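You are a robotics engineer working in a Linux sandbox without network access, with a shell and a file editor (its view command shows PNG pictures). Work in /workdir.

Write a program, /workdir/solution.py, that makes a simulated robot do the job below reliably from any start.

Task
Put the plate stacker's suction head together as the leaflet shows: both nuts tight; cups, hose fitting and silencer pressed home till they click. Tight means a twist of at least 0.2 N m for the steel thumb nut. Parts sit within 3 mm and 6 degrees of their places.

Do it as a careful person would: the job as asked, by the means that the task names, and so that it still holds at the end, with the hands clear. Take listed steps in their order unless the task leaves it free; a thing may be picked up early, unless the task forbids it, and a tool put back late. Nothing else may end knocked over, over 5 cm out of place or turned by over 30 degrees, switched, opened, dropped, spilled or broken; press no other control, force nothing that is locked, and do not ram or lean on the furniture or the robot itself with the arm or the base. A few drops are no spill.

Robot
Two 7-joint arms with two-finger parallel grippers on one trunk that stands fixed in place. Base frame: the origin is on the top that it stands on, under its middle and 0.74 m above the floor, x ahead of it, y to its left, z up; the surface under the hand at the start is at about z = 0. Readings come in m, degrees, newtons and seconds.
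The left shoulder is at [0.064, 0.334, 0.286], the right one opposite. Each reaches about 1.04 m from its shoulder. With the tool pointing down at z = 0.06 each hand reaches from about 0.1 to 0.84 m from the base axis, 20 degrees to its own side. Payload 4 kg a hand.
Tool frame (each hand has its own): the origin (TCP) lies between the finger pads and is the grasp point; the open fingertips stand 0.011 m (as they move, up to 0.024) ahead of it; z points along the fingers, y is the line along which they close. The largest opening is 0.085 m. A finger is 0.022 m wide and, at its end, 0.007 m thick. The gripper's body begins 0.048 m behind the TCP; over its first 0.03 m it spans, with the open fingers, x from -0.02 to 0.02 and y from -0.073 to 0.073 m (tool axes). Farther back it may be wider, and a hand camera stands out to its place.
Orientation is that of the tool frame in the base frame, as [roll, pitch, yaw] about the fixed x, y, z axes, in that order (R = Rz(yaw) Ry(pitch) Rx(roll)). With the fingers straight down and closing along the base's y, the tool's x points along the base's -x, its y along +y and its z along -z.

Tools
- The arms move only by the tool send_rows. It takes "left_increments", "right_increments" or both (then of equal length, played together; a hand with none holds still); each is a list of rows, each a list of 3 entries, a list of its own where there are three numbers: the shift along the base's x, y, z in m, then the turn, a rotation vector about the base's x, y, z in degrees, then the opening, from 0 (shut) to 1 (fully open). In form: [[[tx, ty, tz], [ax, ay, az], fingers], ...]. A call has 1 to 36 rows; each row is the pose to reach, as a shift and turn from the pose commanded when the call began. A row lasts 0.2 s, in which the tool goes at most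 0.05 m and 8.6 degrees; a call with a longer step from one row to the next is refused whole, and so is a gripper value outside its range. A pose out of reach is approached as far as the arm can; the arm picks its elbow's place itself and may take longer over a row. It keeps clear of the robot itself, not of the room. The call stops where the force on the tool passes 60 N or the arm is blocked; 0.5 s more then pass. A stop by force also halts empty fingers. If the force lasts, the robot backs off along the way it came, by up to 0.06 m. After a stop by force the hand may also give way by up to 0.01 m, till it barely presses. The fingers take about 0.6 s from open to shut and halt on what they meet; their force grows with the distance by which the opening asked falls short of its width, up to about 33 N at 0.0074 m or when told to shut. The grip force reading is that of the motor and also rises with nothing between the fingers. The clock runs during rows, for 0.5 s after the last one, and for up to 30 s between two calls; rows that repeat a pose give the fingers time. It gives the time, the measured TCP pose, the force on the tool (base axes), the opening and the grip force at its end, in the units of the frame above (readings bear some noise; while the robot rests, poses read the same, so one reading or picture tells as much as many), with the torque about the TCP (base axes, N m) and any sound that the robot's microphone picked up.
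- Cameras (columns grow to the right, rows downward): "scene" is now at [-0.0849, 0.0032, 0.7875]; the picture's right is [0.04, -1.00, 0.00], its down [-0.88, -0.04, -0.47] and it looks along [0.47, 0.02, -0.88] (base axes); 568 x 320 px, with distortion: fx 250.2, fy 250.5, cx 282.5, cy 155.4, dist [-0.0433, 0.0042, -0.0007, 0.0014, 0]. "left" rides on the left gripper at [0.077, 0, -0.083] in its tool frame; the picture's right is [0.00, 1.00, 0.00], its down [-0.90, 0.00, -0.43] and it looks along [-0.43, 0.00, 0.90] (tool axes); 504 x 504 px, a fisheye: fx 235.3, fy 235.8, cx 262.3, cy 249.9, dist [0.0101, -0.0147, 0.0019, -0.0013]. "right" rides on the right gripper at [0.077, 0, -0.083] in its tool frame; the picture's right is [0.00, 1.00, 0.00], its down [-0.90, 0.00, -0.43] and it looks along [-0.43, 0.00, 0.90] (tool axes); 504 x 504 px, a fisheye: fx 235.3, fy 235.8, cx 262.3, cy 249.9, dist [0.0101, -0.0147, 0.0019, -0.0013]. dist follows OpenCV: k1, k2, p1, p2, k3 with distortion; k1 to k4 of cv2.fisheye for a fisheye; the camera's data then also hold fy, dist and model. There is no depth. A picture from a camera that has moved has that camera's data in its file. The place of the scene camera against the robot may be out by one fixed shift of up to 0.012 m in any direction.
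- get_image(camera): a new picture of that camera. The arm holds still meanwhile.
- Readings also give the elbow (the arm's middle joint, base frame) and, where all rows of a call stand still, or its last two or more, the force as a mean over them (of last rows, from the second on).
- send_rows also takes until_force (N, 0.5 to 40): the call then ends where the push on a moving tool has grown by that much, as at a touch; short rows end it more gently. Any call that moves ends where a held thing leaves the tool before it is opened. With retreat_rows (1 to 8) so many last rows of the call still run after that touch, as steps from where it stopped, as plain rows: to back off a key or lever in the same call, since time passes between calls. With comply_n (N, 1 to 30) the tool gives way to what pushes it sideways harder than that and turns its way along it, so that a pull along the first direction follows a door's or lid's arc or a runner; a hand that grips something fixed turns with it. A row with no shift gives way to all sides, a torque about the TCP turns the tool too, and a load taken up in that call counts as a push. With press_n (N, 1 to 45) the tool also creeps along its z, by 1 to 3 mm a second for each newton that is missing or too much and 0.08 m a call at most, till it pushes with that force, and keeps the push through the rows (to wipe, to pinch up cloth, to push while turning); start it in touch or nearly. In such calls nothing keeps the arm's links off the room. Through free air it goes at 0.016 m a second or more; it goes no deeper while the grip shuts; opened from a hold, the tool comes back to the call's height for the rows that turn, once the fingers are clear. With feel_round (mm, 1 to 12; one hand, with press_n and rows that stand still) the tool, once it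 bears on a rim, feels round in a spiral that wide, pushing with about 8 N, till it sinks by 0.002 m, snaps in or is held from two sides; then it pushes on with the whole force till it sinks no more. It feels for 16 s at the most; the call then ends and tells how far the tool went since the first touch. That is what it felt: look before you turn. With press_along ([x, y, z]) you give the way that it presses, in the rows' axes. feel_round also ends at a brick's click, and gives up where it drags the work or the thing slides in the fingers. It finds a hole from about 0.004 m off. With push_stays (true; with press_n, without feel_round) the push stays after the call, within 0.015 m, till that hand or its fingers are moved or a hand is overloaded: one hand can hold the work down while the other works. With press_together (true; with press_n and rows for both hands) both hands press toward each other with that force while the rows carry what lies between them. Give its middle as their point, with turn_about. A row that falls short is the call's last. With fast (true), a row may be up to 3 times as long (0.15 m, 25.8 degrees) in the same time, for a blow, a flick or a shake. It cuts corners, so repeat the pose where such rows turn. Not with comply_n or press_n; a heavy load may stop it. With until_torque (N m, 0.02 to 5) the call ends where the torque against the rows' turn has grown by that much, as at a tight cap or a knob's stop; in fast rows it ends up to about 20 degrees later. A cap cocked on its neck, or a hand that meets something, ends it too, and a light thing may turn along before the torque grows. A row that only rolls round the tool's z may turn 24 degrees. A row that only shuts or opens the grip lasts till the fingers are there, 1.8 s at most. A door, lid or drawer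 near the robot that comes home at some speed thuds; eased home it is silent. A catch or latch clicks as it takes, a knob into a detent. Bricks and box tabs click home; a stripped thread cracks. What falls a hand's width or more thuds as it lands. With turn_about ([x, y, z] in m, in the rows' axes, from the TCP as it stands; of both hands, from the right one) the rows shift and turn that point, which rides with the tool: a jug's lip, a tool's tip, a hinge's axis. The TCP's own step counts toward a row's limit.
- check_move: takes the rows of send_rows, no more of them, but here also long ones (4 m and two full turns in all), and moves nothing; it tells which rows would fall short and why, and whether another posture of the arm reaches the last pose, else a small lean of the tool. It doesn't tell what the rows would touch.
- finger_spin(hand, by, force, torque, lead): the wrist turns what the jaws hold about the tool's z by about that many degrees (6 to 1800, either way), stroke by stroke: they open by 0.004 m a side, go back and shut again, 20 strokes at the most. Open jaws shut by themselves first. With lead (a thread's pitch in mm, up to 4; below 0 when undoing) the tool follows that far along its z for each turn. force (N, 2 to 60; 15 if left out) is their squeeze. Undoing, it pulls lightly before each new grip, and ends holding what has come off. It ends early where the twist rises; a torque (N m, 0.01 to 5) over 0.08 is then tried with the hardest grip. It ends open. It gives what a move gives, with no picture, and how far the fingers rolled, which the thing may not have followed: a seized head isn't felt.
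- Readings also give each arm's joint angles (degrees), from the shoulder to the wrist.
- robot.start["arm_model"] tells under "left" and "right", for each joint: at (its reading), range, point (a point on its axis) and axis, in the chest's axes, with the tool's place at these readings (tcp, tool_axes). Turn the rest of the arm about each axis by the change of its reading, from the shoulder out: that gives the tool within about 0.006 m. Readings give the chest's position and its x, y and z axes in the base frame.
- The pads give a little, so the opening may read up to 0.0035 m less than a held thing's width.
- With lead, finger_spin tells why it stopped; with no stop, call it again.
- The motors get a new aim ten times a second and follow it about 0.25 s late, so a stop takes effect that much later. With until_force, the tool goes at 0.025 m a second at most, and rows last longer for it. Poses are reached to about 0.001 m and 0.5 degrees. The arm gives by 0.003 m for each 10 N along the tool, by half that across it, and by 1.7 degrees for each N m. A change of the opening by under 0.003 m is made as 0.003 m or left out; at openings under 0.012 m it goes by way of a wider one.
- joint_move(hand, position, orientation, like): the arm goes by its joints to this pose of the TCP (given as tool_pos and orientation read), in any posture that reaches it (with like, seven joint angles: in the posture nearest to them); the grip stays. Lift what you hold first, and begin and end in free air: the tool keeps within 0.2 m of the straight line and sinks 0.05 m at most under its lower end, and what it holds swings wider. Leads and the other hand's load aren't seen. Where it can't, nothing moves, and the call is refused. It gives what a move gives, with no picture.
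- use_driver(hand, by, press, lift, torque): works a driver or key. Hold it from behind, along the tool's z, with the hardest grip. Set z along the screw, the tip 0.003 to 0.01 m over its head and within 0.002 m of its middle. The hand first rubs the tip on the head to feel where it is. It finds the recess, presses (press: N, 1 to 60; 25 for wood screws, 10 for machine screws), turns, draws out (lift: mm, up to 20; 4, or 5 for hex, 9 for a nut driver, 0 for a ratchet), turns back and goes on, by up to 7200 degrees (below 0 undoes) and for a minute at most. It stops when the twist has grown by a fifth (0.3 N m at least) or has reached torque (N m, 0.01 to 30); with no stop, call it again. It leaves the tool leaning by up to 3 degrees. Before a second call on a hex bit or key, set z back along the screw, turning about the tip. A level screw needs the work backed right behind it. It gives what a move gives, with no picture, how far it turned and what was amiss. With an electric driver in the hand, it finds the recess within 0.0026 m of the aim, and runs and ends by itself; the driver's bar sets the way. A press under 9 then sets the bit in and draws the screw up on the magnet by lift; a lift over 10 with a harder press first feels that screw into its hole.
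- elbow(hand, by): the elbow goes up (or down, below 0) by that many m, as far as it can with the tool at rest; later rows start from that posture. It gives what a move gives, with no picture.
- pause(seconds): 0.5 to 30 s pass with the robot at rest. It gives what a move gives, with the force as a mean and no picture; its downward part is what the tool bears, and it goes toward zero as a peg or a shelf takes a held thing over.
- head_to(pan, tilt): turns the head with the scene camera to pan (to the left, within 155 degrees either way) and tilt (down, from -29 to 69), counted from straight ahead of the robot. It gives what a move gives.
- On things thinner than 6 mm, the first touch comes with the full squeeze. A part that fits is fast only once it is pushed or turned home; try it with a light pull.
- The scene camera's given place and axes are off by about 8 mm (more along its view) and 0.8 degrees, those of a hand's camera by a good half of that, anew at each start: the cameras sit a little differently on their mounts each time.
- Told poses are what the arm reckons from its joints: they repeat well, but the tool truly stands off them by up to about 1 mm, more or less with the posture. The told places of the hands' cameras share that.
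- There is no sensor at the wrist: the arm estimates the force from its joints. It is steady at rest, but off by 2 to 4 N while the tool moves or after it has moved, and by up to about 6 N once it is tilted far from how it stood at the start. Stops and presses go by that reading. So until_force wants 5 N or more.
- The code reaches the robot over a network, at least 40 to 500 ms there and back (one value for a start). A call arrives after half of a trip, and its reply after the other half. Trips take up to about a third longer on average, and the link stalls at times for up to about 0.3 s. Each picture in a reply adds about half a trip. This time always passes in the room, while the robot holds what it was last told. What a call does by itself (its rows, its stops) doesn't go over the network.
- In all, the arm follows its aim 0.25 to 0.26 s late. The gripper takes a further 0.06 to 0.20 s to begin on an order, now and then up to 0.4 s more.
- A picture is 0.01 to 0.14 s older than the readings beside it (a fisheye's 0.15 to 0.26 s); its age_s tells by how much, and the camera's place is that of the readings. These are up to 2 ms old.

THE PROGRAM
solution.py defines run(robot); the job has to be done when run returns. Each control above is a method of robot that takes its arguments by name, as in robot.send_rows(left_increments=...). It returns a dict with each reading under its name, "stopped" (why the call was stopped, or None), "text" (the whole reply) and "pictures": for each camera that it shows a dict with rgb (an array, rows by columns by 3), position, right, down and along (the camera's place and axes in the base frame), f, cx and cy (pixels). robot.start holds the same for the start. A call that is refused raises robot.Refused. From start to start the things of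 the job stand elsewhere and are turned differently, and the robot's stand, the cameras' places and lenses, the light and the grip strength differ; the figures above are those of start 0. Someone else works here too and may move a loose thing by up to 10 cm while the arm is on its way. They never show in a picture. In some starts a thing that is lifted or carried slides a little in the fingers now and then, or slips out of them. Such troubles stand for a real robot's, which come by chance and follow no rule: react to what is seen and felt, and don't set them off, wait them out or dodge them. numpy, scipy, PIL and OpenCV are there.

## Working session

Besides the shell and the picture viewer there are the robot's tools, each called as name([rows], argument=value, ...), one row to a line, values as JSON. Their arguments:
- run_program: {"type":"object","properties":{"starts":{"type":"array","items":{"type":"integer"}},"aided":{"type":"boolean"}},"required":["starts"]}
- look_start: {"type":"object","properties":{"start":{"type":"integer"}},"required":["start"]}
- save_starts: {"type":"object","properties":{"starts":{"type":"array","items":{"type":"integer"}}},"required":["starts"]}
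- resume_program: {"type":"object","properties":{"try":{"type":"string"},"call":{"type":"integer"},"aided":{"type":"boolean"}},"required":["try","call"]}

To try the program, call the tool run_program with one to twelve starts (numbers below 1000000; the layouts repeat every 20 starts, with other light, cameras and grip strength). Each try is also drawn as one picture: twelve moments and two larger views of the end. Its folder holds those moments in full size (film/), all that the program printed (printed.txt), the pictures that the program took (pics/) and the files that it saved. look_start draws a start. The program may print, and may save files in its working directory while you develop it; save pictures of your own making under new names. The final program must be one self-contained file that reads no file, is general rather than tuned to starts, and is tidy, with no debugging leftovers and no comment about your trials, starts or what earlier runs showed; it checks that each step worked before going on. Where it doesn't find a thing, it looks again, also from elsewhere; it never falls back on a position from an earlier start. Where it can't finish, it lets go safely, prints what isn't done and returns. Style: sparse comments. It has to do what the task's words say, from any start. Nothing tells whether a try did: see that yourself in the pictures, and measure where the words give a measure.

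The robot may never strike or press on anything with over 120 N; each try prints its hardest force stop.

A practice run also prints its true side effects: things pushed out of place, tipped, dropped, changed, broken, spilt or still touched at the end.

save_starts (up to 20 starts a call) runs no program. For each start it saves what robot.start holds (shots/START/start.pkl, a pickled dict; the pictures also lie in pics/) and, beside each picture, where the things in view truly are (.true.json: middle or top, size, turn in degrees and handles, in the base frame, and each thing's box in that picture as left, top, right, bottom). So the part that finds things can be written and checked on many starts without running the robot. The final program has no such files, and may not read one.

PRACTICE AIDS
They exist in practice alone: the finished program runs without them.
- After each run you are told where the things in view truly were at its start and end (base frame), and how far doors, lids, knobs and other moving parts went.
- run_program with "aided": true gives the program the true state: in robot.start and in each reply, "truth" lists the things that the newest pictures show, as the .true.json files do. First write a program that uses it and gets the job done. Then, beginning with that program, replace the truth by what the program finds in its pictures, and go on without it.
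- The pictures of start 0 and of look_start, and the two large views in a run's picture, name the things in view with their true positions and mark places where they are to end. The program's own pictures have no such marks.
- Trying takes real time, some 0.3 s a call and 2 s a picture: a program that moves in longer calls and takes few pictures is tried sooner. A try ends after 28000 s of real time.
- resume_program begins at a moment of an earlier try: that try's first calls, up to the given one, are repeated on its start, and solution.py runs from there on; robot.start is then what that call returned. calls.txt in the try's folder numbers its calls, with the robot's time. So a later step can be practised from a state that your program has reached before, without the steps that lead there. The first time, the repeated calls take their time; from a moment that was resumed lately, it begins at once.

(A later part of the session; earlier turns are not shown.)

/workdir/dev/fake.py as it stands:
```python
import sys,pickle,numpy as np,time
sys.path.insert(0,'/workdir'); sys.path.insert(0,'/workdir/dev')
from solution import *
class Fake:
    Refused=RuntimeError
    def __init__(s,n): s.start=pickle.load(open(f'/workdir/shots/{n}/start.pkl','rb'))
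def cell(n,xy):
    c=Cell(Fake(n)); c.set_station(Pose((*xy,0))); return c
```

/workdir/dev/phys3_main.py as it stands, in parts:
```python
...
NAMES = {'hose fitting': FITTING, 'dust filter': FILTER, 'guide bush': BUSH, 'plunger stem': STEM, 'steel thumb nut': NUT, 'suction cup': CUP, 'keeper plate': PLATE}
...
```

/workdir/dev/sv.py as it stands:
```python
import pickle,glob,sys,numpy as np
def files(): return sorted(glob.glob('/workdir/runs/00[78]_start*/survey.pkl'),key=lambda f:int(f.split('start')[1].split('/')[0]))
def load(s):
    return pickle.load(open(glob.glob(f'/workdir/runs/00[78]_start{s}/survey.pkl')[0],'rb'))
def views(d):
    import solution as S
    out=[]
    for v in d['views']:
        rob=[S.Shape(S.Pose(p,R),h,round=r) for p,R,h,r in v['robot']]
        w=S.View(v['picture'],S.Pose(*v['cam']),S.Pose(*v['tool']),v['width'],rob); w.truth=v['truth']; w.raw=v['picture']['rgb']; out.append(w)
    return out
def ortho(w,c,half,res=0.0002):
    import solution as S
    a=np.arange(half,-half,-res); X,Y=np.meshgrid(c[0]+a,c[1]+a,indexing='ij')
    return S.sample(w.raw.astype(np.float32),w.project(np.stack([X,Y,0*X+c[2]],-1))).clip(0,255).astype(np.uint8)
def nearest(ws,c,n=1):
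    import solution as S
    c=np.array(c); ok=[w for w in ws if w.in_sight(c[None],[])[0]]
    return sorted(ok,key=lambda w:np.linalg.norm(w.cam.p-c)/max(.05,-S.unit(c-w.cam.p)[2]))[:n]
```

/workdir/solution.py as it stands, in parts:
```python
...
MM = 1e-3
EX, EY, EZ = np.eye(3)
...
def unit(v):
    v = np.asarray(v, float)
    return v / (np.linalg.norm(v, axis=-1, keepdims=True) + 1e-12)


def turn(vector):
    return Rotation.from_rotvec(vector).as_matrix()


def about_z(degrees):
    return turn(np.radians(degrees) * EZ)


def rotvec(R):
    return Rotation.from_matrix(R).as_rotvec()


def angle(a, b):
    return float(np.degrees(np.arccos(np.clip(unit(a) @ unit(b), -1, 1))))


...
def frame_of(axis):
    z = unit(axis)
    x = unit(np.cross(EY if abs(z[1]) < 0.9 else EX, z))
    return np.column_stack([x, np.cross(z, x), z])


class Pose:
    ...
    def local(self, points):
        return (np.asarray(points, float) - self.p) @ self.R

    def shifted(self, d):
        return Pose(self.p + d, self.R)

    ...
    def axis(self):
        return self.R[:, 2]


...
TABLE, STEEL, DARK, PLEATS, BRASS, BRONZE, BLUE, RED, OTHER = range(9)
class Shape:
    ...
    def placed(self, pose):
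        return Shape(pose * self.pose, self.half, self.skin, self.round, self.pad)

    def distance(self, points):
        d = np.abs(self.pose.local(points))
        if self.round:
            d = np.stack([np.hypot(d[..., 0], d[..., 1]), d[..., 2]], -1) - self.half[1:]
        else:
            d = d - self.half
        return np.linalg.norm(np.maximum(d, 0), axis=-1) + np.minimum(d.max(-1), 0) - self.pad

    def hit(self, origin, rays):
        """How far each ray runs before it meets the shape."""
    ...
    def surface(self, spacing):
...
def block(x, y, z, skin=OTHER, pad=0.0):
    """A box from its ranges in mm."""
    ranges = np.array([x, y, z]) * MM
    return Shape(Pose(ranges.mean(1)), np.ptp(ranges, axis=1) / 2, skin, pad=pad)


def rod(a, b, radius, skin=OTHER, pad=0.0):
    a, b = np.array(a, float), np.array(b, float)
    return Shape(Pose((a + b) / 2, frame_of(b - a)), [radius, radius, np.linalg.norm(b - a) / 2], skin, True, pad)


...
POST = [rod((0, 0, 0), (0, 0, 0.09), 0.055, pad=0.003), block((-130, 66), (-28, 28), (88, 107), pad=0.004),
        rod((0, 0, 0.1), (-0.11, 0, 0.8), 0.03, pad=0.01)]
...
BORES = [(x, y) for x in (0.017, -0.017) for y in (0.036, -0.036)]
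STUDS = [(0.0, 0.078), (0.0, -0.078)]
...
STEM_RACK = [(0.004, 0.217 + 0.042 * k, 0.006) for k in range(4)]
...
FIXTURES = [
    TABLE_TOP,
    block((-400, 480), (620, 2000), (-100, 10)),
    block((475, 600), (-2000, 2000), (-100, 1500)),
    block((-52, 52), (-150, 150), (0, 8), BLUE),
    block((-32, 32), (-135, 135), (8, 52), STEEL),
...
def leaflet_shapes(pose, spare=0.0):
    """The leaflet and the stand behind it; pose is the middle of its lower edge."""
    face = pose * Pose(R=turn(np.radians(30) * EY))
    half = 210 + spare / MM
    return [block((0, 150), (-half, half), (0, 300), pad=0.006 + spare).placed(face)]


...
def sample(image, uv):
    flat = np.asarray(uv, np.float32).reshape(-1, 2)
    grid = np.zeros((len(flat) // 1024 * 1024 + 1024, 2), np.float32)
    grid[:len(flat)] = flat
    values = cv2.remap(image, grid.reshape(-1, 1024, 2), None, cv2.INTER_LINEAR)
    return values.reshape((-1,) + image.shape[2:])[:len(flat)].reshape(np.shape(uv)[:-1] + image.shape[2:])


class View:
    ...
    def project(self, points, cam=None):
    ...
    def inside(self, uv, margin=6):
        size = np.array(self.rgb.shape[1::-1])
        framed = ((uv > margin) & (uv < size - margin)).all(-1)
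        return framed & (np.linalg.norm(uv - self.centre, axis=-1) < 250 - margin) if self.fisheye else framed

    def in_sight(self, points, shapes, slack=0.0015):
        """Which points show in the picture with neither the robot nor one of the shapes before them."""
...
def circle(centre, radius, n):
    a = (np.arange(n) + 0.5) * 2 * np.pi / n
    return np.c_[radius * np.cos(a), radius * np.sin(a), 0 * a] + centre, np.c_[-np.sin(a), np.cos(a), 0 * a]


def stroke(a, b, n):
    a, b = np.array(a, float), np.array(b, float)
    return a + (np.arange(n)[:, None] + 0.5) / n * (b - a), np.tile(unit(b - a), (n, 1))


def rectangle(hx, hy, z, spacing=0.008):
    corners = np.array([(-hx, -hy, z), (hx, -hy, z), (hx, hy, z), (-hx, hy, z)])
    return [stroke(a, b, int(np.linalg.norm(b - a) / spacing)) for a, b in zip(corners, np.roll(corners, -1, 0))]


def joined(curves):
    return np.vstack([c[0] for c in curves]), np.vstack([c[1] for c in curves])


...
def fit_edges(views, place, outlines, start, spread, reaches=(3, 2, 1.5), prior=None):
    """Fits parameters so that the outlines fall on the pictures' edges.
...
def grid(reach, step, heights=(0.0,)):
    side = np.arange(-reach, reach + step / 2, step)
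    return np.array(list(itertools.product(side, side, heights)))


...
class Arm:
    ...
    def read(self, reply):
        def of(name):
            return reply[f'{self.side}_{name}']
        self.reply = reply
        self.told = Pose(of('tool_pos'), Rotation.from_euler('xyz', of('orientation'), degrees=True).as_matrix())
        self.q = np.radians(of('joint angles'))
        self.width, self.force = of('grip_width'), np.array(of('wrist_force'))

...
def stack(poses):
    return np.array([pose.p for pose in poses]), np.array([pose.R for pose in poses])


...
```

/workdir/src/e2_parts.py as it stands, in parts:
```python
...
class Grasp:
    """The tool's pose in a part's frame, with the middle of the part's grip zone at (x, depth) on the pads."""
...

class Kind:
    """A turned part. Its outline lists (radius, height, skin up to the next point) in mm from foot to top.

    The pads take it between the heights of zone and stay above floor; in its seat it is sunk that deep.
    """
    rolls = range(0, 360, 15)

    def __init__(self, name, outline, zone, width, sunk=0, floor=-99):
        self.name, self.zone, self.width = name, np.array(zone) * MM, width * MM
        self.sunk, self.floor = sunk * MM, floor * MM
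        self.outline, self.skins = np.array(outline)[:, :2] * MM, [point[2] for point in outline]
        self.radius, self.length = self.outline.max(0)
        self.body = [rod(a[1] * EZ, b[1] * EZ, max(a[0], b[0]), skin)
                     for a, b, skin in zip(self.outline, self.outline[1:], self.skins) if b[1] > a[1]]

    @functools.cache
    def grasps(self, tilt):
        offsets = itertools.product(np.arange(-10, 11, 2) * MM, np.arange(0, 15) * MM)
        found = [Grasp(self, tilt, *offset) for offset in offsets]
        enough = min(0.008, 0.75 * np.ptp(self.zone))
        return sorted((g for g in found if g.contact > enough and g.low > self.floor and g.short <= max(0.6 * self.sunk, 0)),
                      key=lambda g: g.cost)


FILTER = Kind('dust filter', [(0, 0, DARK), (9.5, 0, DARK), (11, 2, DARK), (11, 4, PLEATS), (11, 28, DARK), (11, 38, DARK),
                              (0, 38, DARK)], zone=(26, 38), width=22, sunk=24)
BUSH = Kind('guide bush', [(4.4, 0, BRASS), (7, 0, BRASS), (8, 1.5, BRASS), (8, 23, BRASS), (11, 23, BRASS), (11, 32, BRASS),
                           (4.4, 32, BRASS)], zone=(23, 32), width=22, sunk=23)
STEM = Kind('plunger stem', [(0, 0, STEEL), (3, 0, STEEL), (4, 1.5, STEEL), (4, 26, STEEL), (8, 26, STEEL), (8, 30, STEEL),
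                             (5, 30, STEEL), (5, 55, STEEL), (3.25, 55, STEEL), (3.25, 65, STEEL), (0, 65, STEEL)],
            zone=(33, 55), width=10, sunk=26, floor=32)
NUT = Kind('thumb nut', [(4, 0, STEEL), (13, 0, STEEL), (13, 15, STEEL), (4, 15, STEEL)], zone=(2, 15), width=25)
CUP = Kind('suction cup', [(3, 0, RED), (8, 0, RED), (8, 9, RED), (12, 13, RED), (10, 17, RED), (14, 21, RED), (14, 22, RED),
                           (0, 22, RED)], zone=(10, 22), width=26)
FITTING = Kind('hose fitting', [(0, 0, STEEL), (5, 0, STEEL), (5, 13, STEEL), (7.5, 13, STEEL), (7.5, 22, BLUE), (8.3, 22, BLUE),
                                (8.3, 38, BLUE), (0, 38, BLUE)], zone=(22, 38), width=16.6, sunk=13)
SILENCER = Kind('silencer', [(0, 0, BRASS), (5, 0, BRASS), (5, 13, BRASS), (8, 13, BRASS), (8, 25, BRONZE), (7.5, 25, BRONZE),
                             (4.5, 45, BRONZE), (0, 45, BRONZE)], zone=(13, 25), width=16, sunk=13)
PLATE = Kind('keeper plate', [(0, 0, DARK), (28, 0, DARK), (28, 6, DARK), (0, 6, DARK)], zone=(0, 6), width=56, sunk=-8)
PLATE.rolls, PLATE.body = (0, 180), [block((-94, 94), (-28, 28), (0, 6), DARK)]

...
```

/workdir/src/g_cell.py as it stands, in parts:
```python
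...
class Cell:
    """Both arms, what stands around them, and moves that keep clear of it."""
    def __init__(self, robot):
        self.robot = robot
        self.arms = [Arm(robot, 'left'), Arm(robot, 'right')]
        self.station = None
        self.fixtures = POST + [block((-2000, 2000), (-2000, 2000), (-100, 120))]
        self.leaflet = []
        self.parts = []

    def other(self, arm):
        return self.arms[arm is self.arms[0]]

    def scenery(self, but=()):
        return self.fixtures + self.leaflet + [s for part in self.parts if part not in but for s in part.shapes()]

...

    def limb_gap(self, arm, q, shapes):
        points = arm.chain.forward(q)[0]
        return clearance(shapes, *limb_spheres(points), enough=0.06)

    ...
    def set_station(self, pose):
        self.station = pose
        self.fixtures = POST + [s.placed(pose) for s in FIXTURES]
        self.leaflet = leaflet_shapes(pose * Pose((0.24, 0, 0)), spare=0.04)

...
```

View /tmp/m.png

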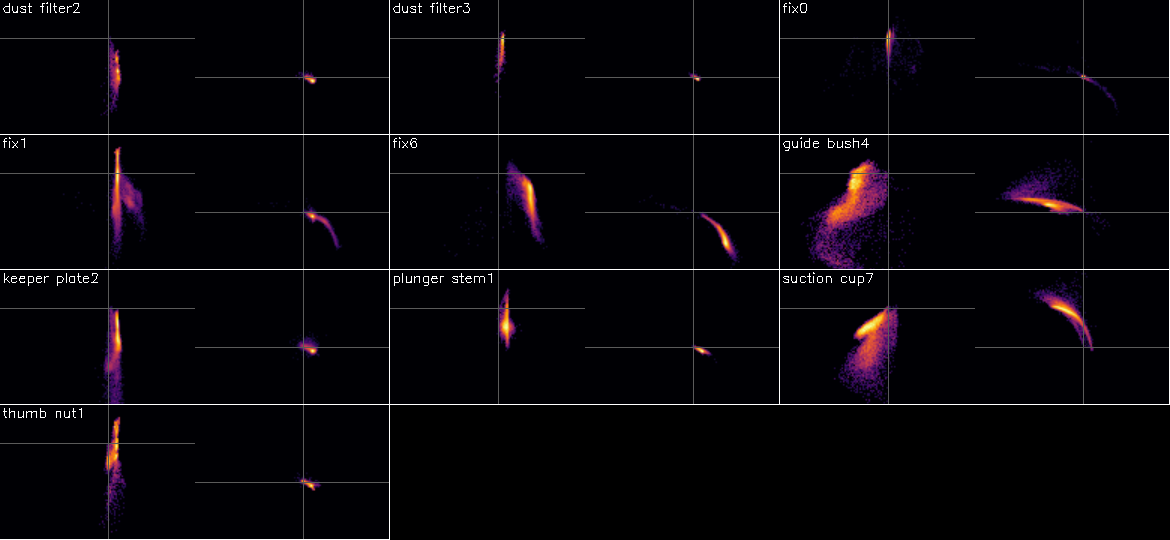

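```bash
cd /workdir; python - <<'E'
s=open('src/e2_parts.py').read()
head=s[:s.index('class Kind:')]
s=head+'''class Kind:
    """A turned part. Its outline lists (radius, height, skin up to the next point) in mm from foot to top.

    The pads take it between the heights of zone and stay above floor; in its seat it is sunk that deep.
    """
    rolls = range(0, 360, 15)

    def __init__(self, name, count, outline, zone, width, sunk=0, floor=-99, bore=0):
        self.name, self.count, self.zone, self.width = name, count, np.array(zone) * MM, width * MM
        self.sunk, self.floor, self.bore = sunk * MM, floor * MM, bore * MM
        self.outline = np.array(outline)[:, :2] * MM
        self.radius, self.length = self.outline.max(0)
        self.sections = [(a, b, point[2]) for a, b, point in zip(self.outline, self.outline[1:], outline) if b[1] > a[1]]
        self.skins = {skin for _, _, skin in self.sections}
        self.body = [rod(a[1] * EZ, b[1] * EZ, max(a[0], b[0]), skin) for a, b, skin in self.sections]
        self.core = [rod(a[1] * EZ, b[1] * EZ, min(a[0], b[0]) - 0.0002) for a, b, _ in self.sections]
        self.pieces = np.array([np.vstack([circle(z * EZ, r, 16)[0] for r, z in (a, b)]) for a, b, _ in self.sections])

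    def rests(self):
        """The ways it can rest on a level top, as poses about its middle."""
        r, z = self.outline.T
        centre = np.average([s.pose.p[2] for s in self.body], weights=[s.half.prod() for s in self.body])
        pitch = min(np.radians(np.arange(-25, 25.1, 0.5)), key=lambda a: (r * np.cos(a) - (z - centre) * np.sin(a)).max())
        axes = [EZ, -EZ][:1 + (self is not NUT)]
        axes += [about_z(yaw) @ (np.cos(pitch), 0, np.sin(pitch)) for yaw in range(0, 360, 15)]
        return [self.resting(frame_of(axis)) for axis in axes]

    def resting(self, R):
        pose = Pose(-R[:, 2] * self.length / 2, R)
        r, z = self.outline.T
        return pose.shifted(-(pose.p[2] + z * R[2, 2] - r * np.hypot(*R[:2, 2])).min() * EZ)

    def edges(self, eye):
        """Rims and side outlines as seen from eye, in the part's own frame."""
        curves = [circle(z * EZ, r, int(r / 0.0003)) for r, z in self.outline]
        curves += [circle(z * EZ, self.bore, 14) for z in (0, self.length) if self.bore]
        for (r0, z0), (r1, z1), _ in self.sections:
            cosine = (r0 + (r1 - r0) / (z1 - z0) * (eye[2] - z0)) / np.hypot(*eye[:2])
            for side in (1, -1) if abs(cosine) < 0.9 and z1 - z0 > 0.003 else ():
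                out = turn(side * np.arccos(cosine) * EZ) @ unit(eye * (1, 1, 0))
                curves.append(stroke(r0 * out + z0 * EZ, r1 * out + z1 * EZ, int((z1 - z0) / 0.0015)))
        return joined(curves)

    @functools.cache
    def grasps(self, tilt):
        offsets = itertools.product(np.arange(-10, 11, 2) * MM, np.arange(0, 15) * MM)
        found = [Grasp(self, tilt, *offset) for offset in offsets]
        enough = min(0.008, 0.75 * np.ptp(self.zone))
        return sorted((g for g in found if g.contact > enough and g.low > self.floor and g.short <= max(0.6 * self.sunk, 0)),
                      key=lambda g: g.cost)


class Plate(Kind):
    rolls = (0, 180)

    def __init__(self):
        super().__init__('keeper plate', 1, [(28, 0, DARK), (28, 6, DARK)], zone=(0, 6), width=56, sunk=-8)
        self.body = self.core = [block((-94, 94), (-28, 28), (0, 6), DARK)]
        self.pieces = np.array([block((x, x + 47), (-28, 28), (0, 6)).surface(1) for x in range(-94, 94, 47)])
        self.sections = self.sections * len(self.pieces)

    def rests(self):
        return [Pose(R=about_z(yaw)) for yaw in range(0, 180, 5)]

    def edges(self, eye):
        top = self.length * (eye[2] > 0)
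        holes = [circle((y, x, top), r, 18) for places, r in ((BORES, 0.00575), (STUDS, 0.0045)) for x, y in places]
        return joined(rectangle(0.094, 0.028, top, 0.004) + holes)


FILTER = Kind('dust filter', 1, [(9.5, 0, DARK), (11, 2, DARK), (11, 4, PLEATS), (11, 28, DARK), (11, 38, DARK)],
              zone=(26, 38), width=22, sunk=24)
BUSH = Kind('guide bush', 4, [(8, 0, BRASS), (8, 23, BRASS), (11, 23, BRASS), (11, 32, BRASS)],
            zone=(23, 32), width=22, sunk=23, bore=4.4)
STEM = Kind('plunger stem', 4, [(4, 0, STEEL), (4, 26, STEEL), (8, 26, STEEL), (8, 30, STEEL), (5, 30, STEEL), (5, 55, STEEL),
                                (3.25, 55, STEEL), (3.25, 65, STEEL)], zone=(33, 55), width=10, sunk=26, floor=32)
NUT = Kind('thumb nut', 2, [(12.7, 0, STEEL), (12.7, 15, STEEL)], zone=(3, 15), width=25, bore=4)
CUP = Kind('suction cup', 4, [(8, 0, RED), (8, 9, RED), (12, 13, RED), (10, 17, RED), (14, 22, RED)], zone=(12, 22), width=28)
FITTING = Kind('hose fitting', 1, [(5, 0, STEEL), (5, 12.5, STEEL), (7.5, 12.5, STEEL), (7.5, 21, BLUE), (8.3, 21, BLUE),
                                   (8.3, 37, BLUE)], zone=(21, 37), width=16.6, sunk=12.5)
SILENCER = Kind('silencer', 1, [(5, 0, BRASS), (5, 12.5, BRASS), (8, 12.5, BRASS), (8, 24, BRONZE), (7.5, 24, BRONZE),
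                                (4.5, 44, BRONZE)], zone=(12.5, 24), width=16, sunk=12.5)
PLATE = Plate()
KINDS = [FILTER, BUSH, STEM, PLATE, NUT, CUP, FITTING, SILENCER]


class Part:
    """Its pose has the origin at the middle of the foot and z toward the top."""

    def __init__(self, kind, pose):
        self.kind, self.pose, self.fitted = kind, pose, False

    @property
    def middle(self):
        return self.pose(self.kind.length / 2 * EZ)

    def shapes(self):
        return [shape.placed(self.pose) for shape in self.kind.body]

    def moved(self, v):
        """The pose after a shift and a turn about the part's middle."""
        R = turn(v[3:6])
        return Pose(self.middle + v[:3] + R @ (self.pose.p - self.middle), R @ self.pose.R)
'''
open('src/e2_parts.py','w').write(s)
E
cat > src/e3_sight.py <<'E'


# ---------------------------------------------------------------- finding parts

# Per skin: weight, mean and spread of log brightness, log red/green and log blue/green, all relative to the table.
LOOKS = {
    TABLE: [(3.0, (0, 0, 0), (0.08, 0.016, 0.022)), (0.4, (-0.25, 0.005, -0.01), (0.2, 0.025, 0.04))],
    STEEL: [(0.6, (-0.1, -0.085, 0.19), (0.42, 0.03, 0.05)), (0.4, (-0.55, -0.02, 0.05), (0.28, 0.035, 0.07))],
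    DARK: [(1.0, (-0.95, -0.06, 0.16), (0.35, 0.04, 0.08)), (0.3, (-1.8, 0, 0.05), (0.5, 0.1, 0.2))],
    PLEATS: [(0.5, (-0.2, -0.03, 0.08), (0.3, 0.022, 0.04))],
    BRASS: [(0.6, (-0.3, 0.14, -0.7), (0.35, 0.06, 0.22)), (0.4, (-1.1, 0.24, -1.0), (0.5, 0.13, 0.38))],
    BRONZE: [(0.5, (-0.5, 0.22, -0.3), (0.3, 0.07, 0.11))],
    BLUE: [(1.0, (-0.55, -0.55, 0.68), (0.4, 0.16, 0.16))],
    RED: [(1.0, (-0.65, 0.74, -0.4), (0.45, 0.16, 0.22))],
}
PASSES_FOR = {TABLE: [TABLE], STEEL: [STEEL, DARK, BLUE, PLEATS, TABLE], BLUE: [BLUE, DARK], DARK: [DARK, STEEL],
              PLEATS: [PLEATS, STEEL, DARK], BRASS: [BRASS, BRONZE, DARK], BRONZE: [BRONZE, BRASS],
              RED: [RED, BRONZE, DARK], OTHER: list(LOOKS)}
RANGE = 0.4


def grown(mask, by):
    return cv2.dilate(mask.astype(np.uint8), cv2.getStructuringElement(cv2.MORPH_ELLIPSE, (2 * by + 1,) * 2)) > 0


def backdrop(view, shapes):
    """Per pixel the distance to the nearest of the shapes, and its skin."""
    h, w = view.rgb.shape[:2]
    uv = np.stack(np.meshgrid(np.arange(0.5, w, 2), np.arange(0.5, h, 2)), -1)
    rays = view.rays(uv)
    depth, skin = np.full(uv.shape[:2], 9.0, np.float32), np.full(uv.shape[:2], OTHER, np.uint8)
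    for shape in shapes + view.robot:
        away, size = shape.pose.p - view.cam.p, np.linalg.norm(shape.half)
        i = np.nonzero(rays @ away > (np.sqrt(away @ away - size ** 2) if away @ away > size ** 2 else -np.inf))
        far = shape.hit(view.cam.p, rays[i])
        skin[i] = np.where(far < depth[i], shape.skin, skin[i])
        depth[i] = np.minimum(far, depth[i])
    skin[~view.inside(uv, 3)], depth[~view.inside(uv, 3)] = OTHER, 0
    return [cv2.resize(layer, (w, h), interpolation=cv2.INTER_NEAREST) for layer in (depth, skin)]


def skin_odds(view, table):
    """How likely each pixel shows each skin, with the light taken from the table around it."""
    log = np.log(view.rgb + 4)
    colour = np.dstack([log.mean(-1), log[..., 0] - log[..., 1], log[..., 2] - log[..., 1]])
    colour -= np.median(colour[table], 0)
    plain = np.float32(table & (np.abs(colour) < (0.45, 0.04, 0.055)).all(-1))[..., None]
    small = cv2.resize(np.dstack([colour * plain, plain]), (63, 63), interpolation=cv2.INTER_AREA)
    light = cv2.resize(cv2.GaussianBlur(small, (0, 0), 2.5), colour.shape[1::-1])
    colour -= light[..., :3] / (light[..., 3:] + 0.02)
    odds = np.array([sum(weight / np.prod(spread) * np.exp(-0.5 * (((colour - np.float32(mean)) / np.float32(spread)) ** 2).sum(-1))
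                         for weight, mean, spread in LOOKS[skin]) for skin in sorted(LOOKS)], np.float32)
    return odds / (odds.sum(0) + 0.02)


def appraise(view, shapes):
    """Notes in the view how much each pixel speaks for each skin and against what the shapes would show there."""
    view.depth, skin = backdrop(view, shapes)
    table = (skin == TABLE) & (view.depth < 0.6)
    odds = skin_odds(view, table if table.sum() > 500 else skin != OTHER)
    near = {s: grown(skin == s, 7 if s == OTHER else 2) for s in PASSES_FOR}
    passes = np.zeros(odds.shape, bool)
    for s, mask in near.items():
        passes[PASSES_FOR[s]] |= mask
    passes[[STEEL, DARK, PLEATS]] |= near[BLUE] & near[TABLE]
    expected = np.where(passes, odds, 0).max(0)
    view.gain = np.float16(np.log(odds + 0.05) - np.log(expected + 0.05))
    view.gain[:, skin == OTHER] = 0
    view.table = np.float16(odds[TABLE])
    return view


def paint(view, kind, pose):
    """The pixels that the part would cover in the picture, and their skins."""
    uv = view.project(pose(kind.pieces))
    corner = np.floor(uv.min((0, 1))).astype(int)
    w, h = np.ceil(uv.max((0, 1))).astype(int) - corner + 1
    patch = np.zeros((h, w), np.uint8)
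    eye = pose.local(view.cam.p)[2]
    for i in np.argsort([-abs((a[1] + b[1]) / 2 - eye) for a, b, _ in kind.sections]):
        cv2.fillConvexPoly(patch, cv2.convexHull(np.int32((uv[i] - corner) * 16)), kind.sections[i][2], shift=4)
    rows, columns = np.nonzero(patch)
    return rows + corner[1], columns + corner[0], patch[rows, columns]


def evidence(view, kind, pose, shifts, taken=None):
    """The gain of each pixel of the part for each shift of it; nan where it is hidden."""
    middle = pose(kind.length / 2 * EZ)
    rows, columns, skins = paint(view, kind, pose)
    thin = 1 + len(rows) // 500
    du, dv = np.int32(np.round(view.project(middle + shifts) - view.project(middle))).T
    h, w = view.depth.shape
    at = np.clip(rows[::thin] + dv[:, None], 0, h - 1), np.clip(columns[::thin] + du[:, None], 0, w - 1)
    gain = np.float32(view.gain[skins[::thin], at[0], at[1]])
    hidden = view.depth[at] < np.linalg.norm(middle - view.cam.p) - 0.6 * np.abs(kind.pieces).max() - 0.005
    return np.where(hidden if taken is None else hidden | taken[at], np.nan, gain), thin


def support(views, kind, pose, shifts, taken):
    total = np.zeros(len(shifts))
    for view in views:
        gain, thin = evidence(view, kind, pose, shifts, taken.get(view))
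        total += np.nansum(gain, 1) * thin
    return total


def verdict(view, part):
    """Whether the part shows where it is believed to be: its mean gain, or None where the view cannot tell."""
    if not watching([view], part.middle):
        return None
    gain = evidence(view, part.kind, part.pose, grid(0.002, 0.001))[0]
    gain = gain[np.nansum(gain, 1).argmax()]
    telling = np.abs(np.nan_to_num(gain)) > 0.5
    return float(gain[telling].mean()) if telling.mean() > 0.4 else None


def watching(views, point):
    found = []
    for view in views:
        uv, far = view.project(point), np.linalg.norm(point - view.cam.p)
        if far < RANGE and view.inside(uv, 15) and view.depth[int(uv[1]), int(uv[0])] > far - 0.02:
            found.append(view)
    return found


def covered(view, parts):
    mask = np.zeros(view.depth.shape, bool)
    for part in parts:
        if view.inside(view.project(part.middle), -80):
            rows, columns, _ = paint(view, part.kind, part.pose)
            mask[np.clip(rows, 0, mask.shape[0] - 1), np.clip(columns, 0, mask.shape[1] - 1)] = True
    return mask


def blobs(view, parts):
    """Patches that neither the station nor a known part accounts for: their ray, area and share of each skin."""
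    odd = (view.gain[1:].max(0) > 1.5) & ~grown(covered(view, parts), 3) & (view.depth < RANGE)
    odd = cv2.morphologyEx(np.uint8(odd), cv2.MORPH_CLOSE, np.ones((3, 3), np.uint8))
    odd = cv2.morphologyEx(odd, cv2.MORPH_OPEN, np.ones((3, 3), np.uint8))
    n, labels, stats, centres = cv2.connectedComponentsWithStats(odd)
    for i in 1 + np.argsort(-stats[1:, 4]):
        mask = labels == i
        area = stats[i, 4] * (np.median(view.depth[mask]) / view.f[0]) ** 2
        if area > 1.1e-4:
            yield view.rays(centres[i]), area, np.bincount(view.gain[1:, mask].argmax(0) + 1, minlength=8) / mask.sum()


def levels(fixtures, point):
    """Heights of the tops under and next to a point."""
    rays = unit(np.array([(x, y, -1) for x in (-0.004, 0, 0.004) for y in (-0.004, 0, 0.004)]))
    tops = 2 + np.min([s.hit(np.r_[point[:2], 2], rays) for s in fixtures if s.skin != OTHER], 0) * rays[:, 2]
    return {round(z, 3) for z in tops if -0.01 < z < 0.08}


def identify(views, ray, kinds, fixtures, others):
    """The resting part of one of the kinds that best accounts for what the first view shows along the ray."""
    first, taken = views[0], {}
    taken[first] = covered(first, others)

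    def at_height(z):
        return first.cam.p + ray * (z - first.cam.p[2]) / min(ray[2], -0.1)

    floors = [z for z in set().union(*(levels(fixtures, at_height(z)) for z in (0.01, 0.025, 0.04, 0.06, 0.08)))
              if z in levels(fixtures, at_height(z + 0.012))]
    guesses = []
    for kind in kinds:
        shifts = grid(0.05, 0.005) if kind is PLATE else grid(0.014, 0.002)
        for rest, z in itertools.product(kind.rests(), floors + [0.012] * (kind is PLATE)):
            pose = rest.shifted(at_height(z + rest(kind.length / 2 * EZ)[2]) * (1, 1, 0) + z * EZ)
            total = support([first], kind, pose, shifts, taken)
            guesses.append((total.max(), Part(kind, pose.shifted(shifts[total.argmax()]))))
    if not guesses:
        return None
    guesses.sort(key=lambda guess: -guess[0])
    place = guesses[0][1].middle
    later = sorted(watching(views[1:], place), key=lambda view: np.linalg.norm(view.cam.p - place))
    views = [first] + [view for view in later if (verdict(view, guesses[0][1]) or 0) > -1.5][:3]
    taken.update({view: covered(view, others) for view in views[1:]})
    best, found = 0.0, None
    for total, part in guesses[:14]:
        if total > 0.6 * guesses[0][0]:
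            total = settle(views, part, taken)
            if total > best:
                best, found = total, part
    return found


def settle(views, part, taken):
    """Shifts and turns the part on its support to where the views back it best."""
    for reach, yaws in ((0.006, (0,)), (0.002, (0, -7, 7)), (0.001, (0, -3, 3))):
        shifts = grid(reach, 0.001)
        level = abs(part.pose.axis[2]) > 0.99 and part.kind is not PLATE
        poses = [part.moved(np.r_[0, 0, 0, 0, 0, np.radians(yaw) * (0.3 if part.kind is PLATE else 1)]) for yaw in yaws[:1 if level else 3]]
        totals = np.array([support(views, part.kind, pose, shifts, taken) for pose in poses])
        i, k = np.unravel_index(totals.argmax(), totals.shape)
        part.pose = poses[i].shifted(shifts[k])
    return totals.max()


def likely_kinds(area, shares):
    if area > 0.003:
        return [PLATE]
    kinds = [BUSH, SILENCER] * int(shares[BRASS] + shares[BRONZE] > 0.25) + [CUP] * int(shares[RED] > 0.25)
    return kinds + [FITTING] * int(shares[BLUE] > 0.15) + [NUT, FILTER, STEM] * int(shares[[STEEL, DARK, PLEATS]].sum() > 0.6)


def part_edges(view, kind, pose, shapes):
    points, tangents = kind.edges(pose.local(view.cam.p))
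    seen = view.in_sight(pose(points), shapes) & view.in_sight(pose(points), [s.placed(pose) for s in kind.core], 0.0004)
    return points[seen], tangents[seen]


def refine(views, part, spread, shapes, reaches=(3, 2, 1.5)):
    """Fits the part's outline to the views; all but the first may be off by a little. Returns the share that fits."""
    def place(v, i):
        return part.moved(v).shifted(v[3 + 3 * i:6 + 3 * i] * (i > 0)), views[i].cam

    spread = np.r_[spread, [0.0005] * 3 * (len(views) - 1)]
    v, share = fit_edges(views, place, lambda v, i: part_edges(views[i], part.kind, place(v, i)[0], shapes),
                         np.zeros(len(spread)), spread, reaches)
    part.pose = part.moved(v)
    return share


def find_leaflet(views, station):
    """The middle of the leaflet's lower edge: there is table in front of it and beside it, but not on it."""
    slope = turn(np.radians(30) * EY)
    edge = [(0, y, 0.004) for y in np.linspace(-0.2, 0.2, 21)]
    sides = np.array([(0, y, z) for y in (-0.21, 0.21) for z in np.linspace(0.01, 0.08, 8)])
    inner = np.vstack([np.add(edge, 0.004 * EZ), sides * (1, 0.975, 1)]) @ slope.T
    outer = np.vstack([np.add(edge, -0.008 * EX), (sides * (1, 1.025, 1)) @ slope.T])
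    pose, best = station * Pose((0.24, 0, 0)), 0.0
    for shifts, yaws in ((grid(0.12, 0.008), range(-16, 17, 2)), (grid(0.008, 0.002), (-1, -0.5, 0, 0.5, 1))):
        scores = np.zeros((len(yaws), len(shifts)))
        for view, (i, yaw) in itertools.product(views, enumerate(yaws)):
            turned = Pose(pose.p, about_z(yaw) @ pose.R)
            table = np.float32(view.table) * (view.depth > 0.12) * (view.depth < 2)
            clear = np.float32(view.depth > 0.12)
            a, b = (view.project(turned(points) + shifts[:, None]) for points in (outer, inner))
            scores[i] += ((sample(table, a) - sample(table, b)) * sample(clear, a) * sample(clear, b)).sum(1)
        i, k = np.unravel_index(scores.argmax(), scores.shape)
        pose, best = Pose(pose.p + shifts[k], about_z(yaws[i]) @ pose.R), scores.max()
    return pose if best > 25 else None
E
cat src/*.py dev/phys3_main.py > solution.py
cat > dev/t_leaf.py <<'E'
import sys; sys.path.insert(0,'/workdir/dev'); sys.path.insert(0,'/workdir')
from sv import *
from solution import *
import time,json
for f in files():
    d=pickle.load(open(f,'rb')); ws=views(d)[:8]; st=Pose(*d['station']); t=time.time()
    fx=POST+[s.placed(st) for s in FIXTURES]
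    for w in ws: appraise(w,fx)
    t1=time.time(); p=find_leaflet(ws,st)
    print(f.split('/')[3],p and (st.local(p.p)*1e3).round(),p and round(np.degrees(rotvec(p.R)[2]),1),p and p((0.075,0,.13)).round(3),round(t1-t,1),round(time.time()-t1,1))
E
python dev/t_leaf.py
```

```text
007_start0 [218.  48.   0.] -4.0 [ 0.582 -0.097  0.13 ] 2.5 1.5
008_start2 [226. -16.   0.] -0.4 [0.591 0.044 0.13 ] 2.4 1.5
008_start3 [218. -16.   0.] 4.4 [ 0.583 -0.148  0.13 ] 2.6 1.5
008_start4 [220.  -2.   0.] -0.2 [0.585 0.057 0.13 ] 2.4 1.5
008_start6 [232.  66.   0.] -2.1 [0.547 0.073 0.13 ] 2.3 1.4
008_start7 [210.  18.   0.] 1.9 [ 0.475 -0.218  0.13 ] 2.6 1.5
008_start8 [206. -42.   0.] 2.3 [ 0.52 -0.03  0.13] 2.4 1.4
008_start10 [230. -10.   0.] 1.9 [ 0.545 -0.096  0.13 ] 2.4 1.5
008_start11 [226.  26.   0.] -0.3 [0.541 0.036 0.13 ] 2.3 1.4
008_start14 [190.  32.   0.] -2.8 [ 0.555 -0.111  0.13 ] 2.2 1.4
008_start15 [220. -32.   0.] -1.2 [ 0.535 -0.124  0.13 ] 2.3 1.5
```

```bash
cd /workdir; python - <<'E'
s=open('src/g_cell.py').read()
s=s.replace("        self.parts = []\n","        self.parts, self.views = [], []\n")
s=s.replace('''    def limb_gap(''','''    def loose(self, kind=None):
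        return [part for part in self.parts if not part.fitted and kind in (None, part.kind)]

    def observe(self, view):
        """Brings the list of loose parts up to date with a new picture."""
        appraise(view, self.scenery(self.loose()))
        self.views = [view] + self.views[:19]
        for part in self.loose():
            score = verdict(view, part)
            if score is not None and (score < -0.3 or (not part.sure and (score < 1.2 or part.looks < 3))):
                self.parts.remove(part)
                if score > -1.5:
                    self.recognise(unit(part.middle - view.cam.p), [k for k in KINDS if k.skins & RIVALS[part.kind]])
        for ray, area, shares in blobs(view, self.loose()):
            self.recognise(ray, likely_kinds(area, shares))
        return view

    def recognise(self, ray, kinds):
        part = identify(self.views, ray, kinds, self.fixtures, self.loose())
        if part and (verdict(self.views[0], part) or 0) > 1.0:
            if all(shape.distance(part.middle) > 0.002 for other in self.parts for shape in other.shapes()):
                self.parts.append(part)

    def limb_gap(''')
s=s.replace("[k for k in KINDS if k.skins & RIVALS[part.kind]]","next(k for k in ALIKE if part.kind in k)")
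open('src/g_cell.py','w').write(s)
s=open('src/e2_parts.py').read()
s=s.replace("KINDS = [FILTER, BUSH, STEM, PLATE, NUT, CUP, FITTING, SILENCER]","ALIKE = [[BUSH, SILENCER], [NUT, FILTER, STEM], [CUP], [FITTING], [PLATE]]")
s=s.replace("        self.skins = {skin for _, _, skin in self.sections}\n","")
s=s.replace('''    def __init__(self, kind, pose):
        self.kind, self.pose, self.fitted = kind, pose, False
''','''    def __init__(self, kind, pose, sure=False):
        self.kind, self.pose, self.sure = kind, pose, sure
        self.looks, self.fitted = 0, False
''')
open('src/e2_parts.py','w').write(s)
s=open('src/e3_sight.py').read()
s=s.replace("                best, found = total, part\n","                best, found, part.looks = total, part, len(views)\n")
open('src/e3_sight.py','w').write(s)
E
cat > dev/t_det.py <<'E'
import sys; sys.path.insert(0,'/workdir/dev'); sys.path.insert(0,'/workdir')
from sv import *
from fake import *
from PIL import Image
def overlay(w,parts,scale=1):
    im=cv2.resize(np.ascontiguousarray(w.raw),None,fx=scale,fy=scale,interpolation=cv2.INTER_CUBIC)
    for p in parts:
        pts,_=part_edges(w,p.kind,p.pose,[])
        for u in w.project(p.pose(pts)): cv2.circle(im,tuple(int(a) for a in (u+.5)*scale-.5),0,(255,0,255),-1)
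    return im
def detect(s):
    d=load(s); ws=views(d); c=Cell(Fake(s)); c.set_station(Pose(*d['station']))
    for w in ws[:8]: appraise(w,c.fixtures)
    c.leaflet=leaflet_shapes(find_leaflet(ws[:8],c.station))
    c.parts=[Part(STEM,c.station*Pose(p),True) for p in STEM_RACK]
    for w in ws: c.observe(w)
    return c,ws
if __name__=='__main__':
  for s in map(int,sys.argv[1:]):
    t=time.time(); c,ws=detect(s); tr={}
    for w in ws:
        for x in w.truth: tr[tuple(x['centre'])]=x
    out=[]; errs=[]; left=list(c.parts)
    for x in tr.values():
        k=NAMES.get(x['name'])
        if not k: continue
        m=min(c.parts,key=lambda p:np.linalg.norm(p.middle-x['centre'])); e=np.linalg.norm(m.middle-x['centre'])*1e3; tl=angle(m.pose.axis,EZ)
        if e<15 and m in left: left.remove(m)
        if m.kind is k and e<3 and abs(tl-x['tilt'])<8: errs.append(e)
        else: out.append(f"  BAD {x['name']} {x['centre']} tilt {x['tilt']} -> {m.kind.name} e {e:.1f} tilt {tl:.0f} looks {m.looks}")
    print(s,'ok',len(errs),'max',round(max(errs),1),'cpu',round(time.time()-t),'extra',[(p.kind.name,(p.middle*1e3).round().tolist(),round(angle(p.pose.axis,EZ)),p.looks) for p in left]); 
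    for o in out: print(o)
E
cat src/*.py dev/phys3_main.py > solution.py; (OMP_NUM_THREADS=1 python dev/t_det.py 0 2 3 4 6 7 > /tmp/a.txt 2>&1 &  OMP_NUM_THREADS=1 python dev/t_det.py 8 10 11 14 15 > /tmp/b.txt 2>&1; wait); cat /tmp/a.txt /tmp/b.txt
```

```text
0 ok 11 max 3.0 cpu 40 extra [('thumb nut', [404.0, 82.0, 13.0], 90, 3), ('hose fitting', [405.0, -257.0, 8.0], 90, 3), ('plunger stem', [393.0, 41.0, 8.0], 96, 4), ('thumb nut', [377.0, 127.0, 13.0], 90, 3), ('dust filter', [380.0, 106.0, 19.0], 180, 4), ('dust filter', [386.0, 138.0, 11.0], 90, 4), ('dust filter', [386.0, 92.0, 11.0], 90, 4), ('silencer', [463.0, -124.0, 8.0], 99, 4), ('thumb nut', [383.0, 201.0, 7.0], 0, 3), ('plunger stem', [413.0, 131.0, 8.0], 96, 4), ('thumb nut', [405.0, 199.0, 13.0], 90, 3), ('plunger stem', [373.0, 180.0, 20.0], 96, 4), ('plunger stem', [391.0, 159.0, 8.0], 96, 4)]
  BAD guide bush [0.277, 0.301, 0.016] tilt 0 -> guide bush e 65.1 tilt 83 looks 3
  BAD keeper plate [0.39, 0.12, 0.015] tilt 0 -> thumb nut e 14.1 tilt 90 looks 4
  BAD suction cup [0.248, -0.441, 0.031] tilt 0 -> suction cup e 3.8 tilt 0 looks 3
  BAD steel thumb nut [0.116, -0.448, 0.008] tilt 0 -> thumb nut e 4.7 tilt 90 looks 2
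  BAD steel thumb nut [0.402, -0.34, 0.008] tilt 0 -> hose fitting e 83.5 tilt 90 looks 3
2 ok 14 max 2.6 cpu 32 extra [('thumb nut', [390.0, 294.0, 13.0], 90, 3), ('hose fitting', [433.0, -35.0, 8.0], 90, 3), ('thumb nut', [405.0, 287.0, 13.0], 90, 3), ('thumb nut', [375.0, 322.0, 13.0], 90, 3), ('thumb nut', [374.0, 289.0, 13.0], 90, 4), ('thumb nut', [404.0, 327.0, 13.0], 90, 4), ('plunger stem', [392.0, 240.0, 8.0], 96, 4), ('silencer', [207.0, -351.0, 8.0], 99, 2), ('dust filter', [381.0, 403.0, 19.0], 0, 2), ('thumb nut', [388.0, 351.0, 7.0], 0, 4), ('thumb nut', [405.0, 399.0, 7.0], 0, 3), ('plunger stem', [392.0, 250.0, 8.0], 96, 4), ('thumb nut', [404.0, 234.0, 13.0], 90, 4), ('thumb nut', [373.0, 351.0, 13.0], 90, 4)]
  BAD keeper plate [0.39, 0.32, 0.015] tilt 0 -> thumb nut e 15.3 tilt 90 looks 3
  BAD steel thumb nut [0.09, -0.234, 0.008] tilt 0 -> thumb nut e 4.7 tilt 90 looks 2
3 ok 13 max 2.6 cpu 42 extra [('thumb nut', [390.0, 98.0, 13.0], 90, 3), ('hose fitting', [180.0, -123.0, 8.0], 90, 3), ('silencer', [292.0, -314.0, 8.0], 99, 3), ('thumb nut', [374.0, 122.0, 13.0], 90, 3), ('thumb nut', [403.0, 128.0, 13.0], 90, 4), ('thumb nut', [376.0, 38.0, 13.0], 90, 4), ('dust filter', [389.0, 40.0, 19.0], 0, 4), ('dust filter', [391.0, 145.0, 11.0], 90, 4), ('thumb nut', [375.0, 201.0, 13.0], 90, 3), ('plunger stem', [391.0, 161.0, 8.0], 96, 4), ('thumb nut', [404.0, 200.0, 13.0], 90, 3), ('plunger stem', [392.0, 83.0, 8.0], 96, 4), ('thumb nut', [407.0, 42.0, 7.0], 0, 4)]
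  BAD keeper plate [0.39, 0.12, 0.015] tilt 0 -> thumb nut e 15.9 tilt 90 looks 4
  BAD steel thumb nut [0.462, -0.103, 0.008] tilt 0 -> thumb nut e 4.9 tilt 90 looks 4
  BAD steel thumb nut [0.36, -0.405, 0.008] tilt 0 -> suction cup e 113.1 tilt 0 looks 3
4 ok 13 max 2.6 cpu 31 extra [('hose fitting', [386.0, 99.0, 8.0], 90, 3), ('plunger stem', [392.0, 242.0, 8.0], 96, 3), ('thumb nut', [376.0, 292.0, 13.0], 90, 3), ('thumb nut', [404.0, 291.0, 13.0], 90, 3), ('plunger stem', [395.0, 334.0, 8.0], 96, 3), ('silencer', [446.0, -111.0, 8.0], 99, 3), ('thumb nut', [376.0, 316.0, 13.0], 90, 4), ('thumb nut', [405.0, 237.0, 13.0], 90, 4), ('plunger stem', [391.0, 352.0, 8.0], 96, 4), ('thumb nut', [378.0, 261.0, 25.0], 90, 4), ('plunger stem', [390.0, 399.0, 8.0], 96, 2), ('thumb nut', [375.0, 405.0, 13.0], 90, 2), ('plunger stem', [393.0, 278.0, 20.0], 96, 4)]
  BAD guide bush [0.303, 0.217, 0.013] tilt 60 -> guide bush e 3.3 tilt 83 looks 3
  BAD keeper plate [0.39, 0.32, 0.015] tilt 0 -> thumb nut e 13.2 tilt 90 looks 4
  BAD steel thumb nut [0.497, -0.232, 0.008] tilt 0 -> thumb nut e 4.8 tilt 90 looks 2
6 ok 12 max 1.5 cpu 39 extra [('thumb nut', [336.0, 231.0, 13.0], 90, 3), ('plunger stem', [340.0, 292.0, 8.0], 96, 3), ('plunger stem', [342.0, 190.0, 8.0], 96, 4), ('hose fitting', [369.0, -194.0, 8.0], 90, 4), ('thumb nut', [356.0, 186.0, 13.0], 90, 4), ('plunger stem', [342.0, 247.0, 8.0], 96, 4), ('plunger stem', [320.0, 206.0, 20.0], 96, 4), ('silencer', [254.0, -413.0, 8.0], 99, 2), ('plunger stem', [341.0, 304.0, 8.0], 96, 4), ('plunger stem', [341.0, 350.0, 8.0], 96, 3), ('plunger stem', [343.0, 207.0, 20.0], 96, 4), ('thumb nut', [326.0, 346.0, 13.0], 90, 4), ('plunger stem', [355.0, 246.0, 20.0], 96, 4), ('plunger stem', [341.0, 281.0, 8.0], 96, 4)]
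  BAD dust filter [0.358, -0.248, 0.019] tilt 0 -> hose fitting e 56.0 tilt 90 looks 4
  BAD keeper plate [0.34, 0.27, 0.015] tilt 0 -> plunger stem e 7.7 tilt 96 looks 4
  BAD suction cup [0.198, -0.249, 0.031] tilt 0 -> suction cup e 4.9 tilt 0 looks 4
  BAD steel thumb nut [0.381, -0.079, 0.008] tilt 0 -> hose fitting e 115.7 tilt 90 looks 4
7 ok 12 max 2.6 cpu 45 extra [('thumb nut', [289.0, -5.0, 13.0], 90, 3), ('hose fitting', [288.0, -423.0, 8.0], 90, 3), ('plunger stem', [293.0, -59.0, 8.0], 96, 3), ('thumb nut', [305.0, -65.0, 13.0], 90, 4), ('silencer', [316.0, -566.0, 8.0], 99, 3), ('plunger stem', [278.0, 32.0, 8.0], 96, 4), ('thumb nut', [285.0, 100.0, 7.0], 0, 3), ('thumb nut', [307.0, 98.0, 7.0], 0, 2), ('thumb nut', [300.0, 46.0, 7.0], 0, 4), ('plunger stem', [272.0, -24.0, 8.0], 96, 4), ('plunger stem', [314.0, 25.0, 8.0], 96, 4)]
  BAD dust filter [0.324, -0.168, 0.019] tilt 0 -> thumb nut e 7.2 tilt 90 looks 4
  BAD keeper plate [0.29, 0.02, 0.015] tilt 0 -> thumb nut e 12.0 tilt 90 looks 4
  BAD suction cup [0.148, -0.499, 0.031] tilt 0 -> suction cup e 3.8 tilt 0 looks 3
  BAD steel thumb nut [0.059, -0.588, 0.008] tilt 0 -> thumb nut e 5.0 tilt 90 looks 2
8 ok 13 max 2.5 cpu 35 extra [('thumb nut', [324.0, 227.0, 25.0], 90, 3), ('dust filter', [348.0, 240.0, 23.0], 90, 3), ('thumb nut', [328.0, 277.0, 13.0], 90, 3), ('hose fitting', [280.0, -456.0, 8.0], 90, 2), ('silencer', [152.0, -280.0, 8.0], 99, 3), ('thumb nut', [326.0, 187.0, 13.0], 90, 4), ('dust filter', [342.0, 185.0, 19.0], 0, 4), ('dust filter', [338.0, 289.0, 11.0], 90, 4), ('plunger stem', [345.0, 316.0, 20.0], 96, 1), ('thumb nut', [324.0, 348.0, 7.0], 0, 2), ('plunger stem', [364.0, 261.0, 8.0], 96, 4), ('thumb nut', [357.0, 190.0, 7.0], 0, 4), ('thumb nut', [353.0, 348.0, 13.0], 90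, 2), ('thumb nut', [322.0, 251.0, 13.0], 90, 4), ('thumb nut', [333.0, 303.0, 13.0], 90, 4)]
  BAD keeper plate [0.34, 0.27, 0.015] tilt 0 -> dust filter e 9.4 tilt 180 looks 4
  BAD steel thumb nut [0.479, -0.347, 0.008] tilt 0 -> thumb nut e 4.7 tilt 90 looks 2
  BAD steel thumb nut [0.317, -0.266, 0.008] tilt 0 -> thumb nut e 4.7 tilt 90 looks 4
10 ok 12 max 2.9 cpu 30 extra [('thumb nut', [346.0, 143.0, 13.0], 90, 3), ('thumb nut', [326.0, 88.0, 13.0], 90, 4), ('thumb nut', [354.0, 87.0, 13.0], 90, 4), ('hose fitting', [389.0, -277.0, 8.0], 90, 3), ('silencer', [116.0, -444.0, 8.0], 99, 2), ('plunger stem', [340.0, 249.0, 8.0], 96, 1), ('thumb nut', [325.0, 137.0, 7.0], 0, 4), ('plunger stem', [357.0, 120.0, 20.0], 96, 4)]
  BAD keeper plate [0.34, 0.17, 0.015] tilt 0 -> thumb nut e 12.1 tilt 90 looks 3
  BAD suction cup [0.198, -0.349, 0.031] tilt 0 -> suction cup e 3.5 tilt 0 looks 3
  BAD steel thumb nut [0.102, -0.247, 0.008] tilt 0 -> thumb nut e 5.3 tilt 90 looks 3
  BAD steel thumb nut [0.367, -0.12, 0.008] tilt 0 -> thumb nut e 4.8 tilt 90 looks 4
11 ok 14 max 2.3 cpu 30 extra [('silencer', [362.0, -185.0, 8.0], 99, 3), ('thumb nut', [340.0, 228.0, 25.0], 90, 3), ('thumb nut', [327.0, 184.0, 13.0], 90, 4), ('plunger stem', [323.0, 268.0, 8.0], 96, 3), ('thumb nut', [355.0, 185.0, 13.0], 90, 4), ('thumb nut', [356.0, 240.0, 13.0], 90, 4), ('hose fitting', [389.0, -239.0, 8.0], 90, 4), ('thumb nut', [334.0, 349.0, 13.0], 90, 2), ('plunger stem', [340.0, 305.0, 8.0], 96, 3), ('plunger stem', [344.0, 201.0, 8.0], 96, 4), ('plunger stem', [343.0, 258.0, 8.0], 96, 4), ('thumb nut', [356.0, 348.0, 13.0], 90, 2), ('plunger stem', [364.0, 289.0, 8.0], 96, 3)]
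  BAD keeper plate [0.34, 0.27, 0.015] tilt 0 -> thumb nut e 10.4 tilt 90 looks 3
  BAD steel thumb nut [0.392, -0.012, 0.008] tilt 0 -> thumb nut e 4.8 tilt 90 looks 4
14 ok 11 max 2.2 cpu 36 extra [('thumb nut', [398.0, 97.0, 13.0], 90, 3), ('silencer', [384.0, -403.0, 8.0], 99, 3), ('thumb nut', [405.0, 129.0, 13.0], 90, 4), ('hose fitting', [94.0, -232.0, 8.0], 90, 3), ('thumb nut', [376.0, 35.0, 13.0], 90, 4), ('thumb nut', [404.0, 35.0, 13.0], 90, 4), ('thumb nut', [388.0, 152.0, 7.0], 0, 4), ('thumb nut', [386.0, 199.0, 7.0], 0, 3), ('thumb nut', [408.0, 200.0, 13.0], 90, 3), ('plunger stem', [371.0, 177.0, 20.0], 96, 4), ('thumb nut', [375.0, 91.0, 7.0], 0, 4), ('plunger stem', [406.0, 71.0, 8.0], 96, 4)]
  BAD keeper plate [0.39, 0.12, 0.015] tilt 0 -> thumb nut e 14.2 tilt 90 looks 3
  BAD suction cup [0.248, -0.399, 0.031] tilt 0 -> suction cup e 3.2 tilt 0 looks 3
  BAD suction cup [0.248, -0.441, 0.031] tilt 0 -> suction cup e 5.3 tilt 0 looks 3
  BAD steel thumb nut [0.06, -0.469, 0.008] tilt 0 -> thumb nut e 5.4 tilt 90 looks 2
  BAD steel thumb nut [0.417, -0.265, 0.008] tilt 0 -> thumb nut e 4.7 tilt 90 looks 3
15 ok 14 max 2.3 cpu 34 extra [('thumb nut', [343.0, 144.0, 13.0], 90, 3), ('silencer', [241.0, -267.0, 8.0], 99, 3), ('dust filter', [325.0, 163.0, 11.0], 90, 4), ('dust filter', [355.0, 164.0, 11.0], 90, 3), ('thumb nut', [328.0, 87.0, 13.0], 90, 4), ('thumb nut', [356.0, 87.0, 13.0], 90, 4), ('plunger stem', [341.0, 199.0, 8.0], 96, 3), ('plunger stem', [339.0, 248.0, 8.0], 96, 2), ('plunger stem', [342.0, 131.0, 8.0], 96, 4), ('plunger stem', [342.0, 100.0, 8.0], 96, 4), ('thumb nut', [327.0, 189.0, 13.0], 90, 4), ('thumb nut', [325.0, 246.0, 13.0], 90, 2)]
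  BAD keeper plate [0.34, 0.17, 0.015] tilt 0 -> dust filter e 16.5 tilt 90 looks 3
  BAD suction cup [0.198, -0.349, 0.031] tilt 0 -> suction cup e 3.7 tilt 0 looks 3
  BAD steel thumb nut [0.078, -0.249, 0.008] tilt 0 -> thumb nut e 5.6 tilt 90 looks 4
```

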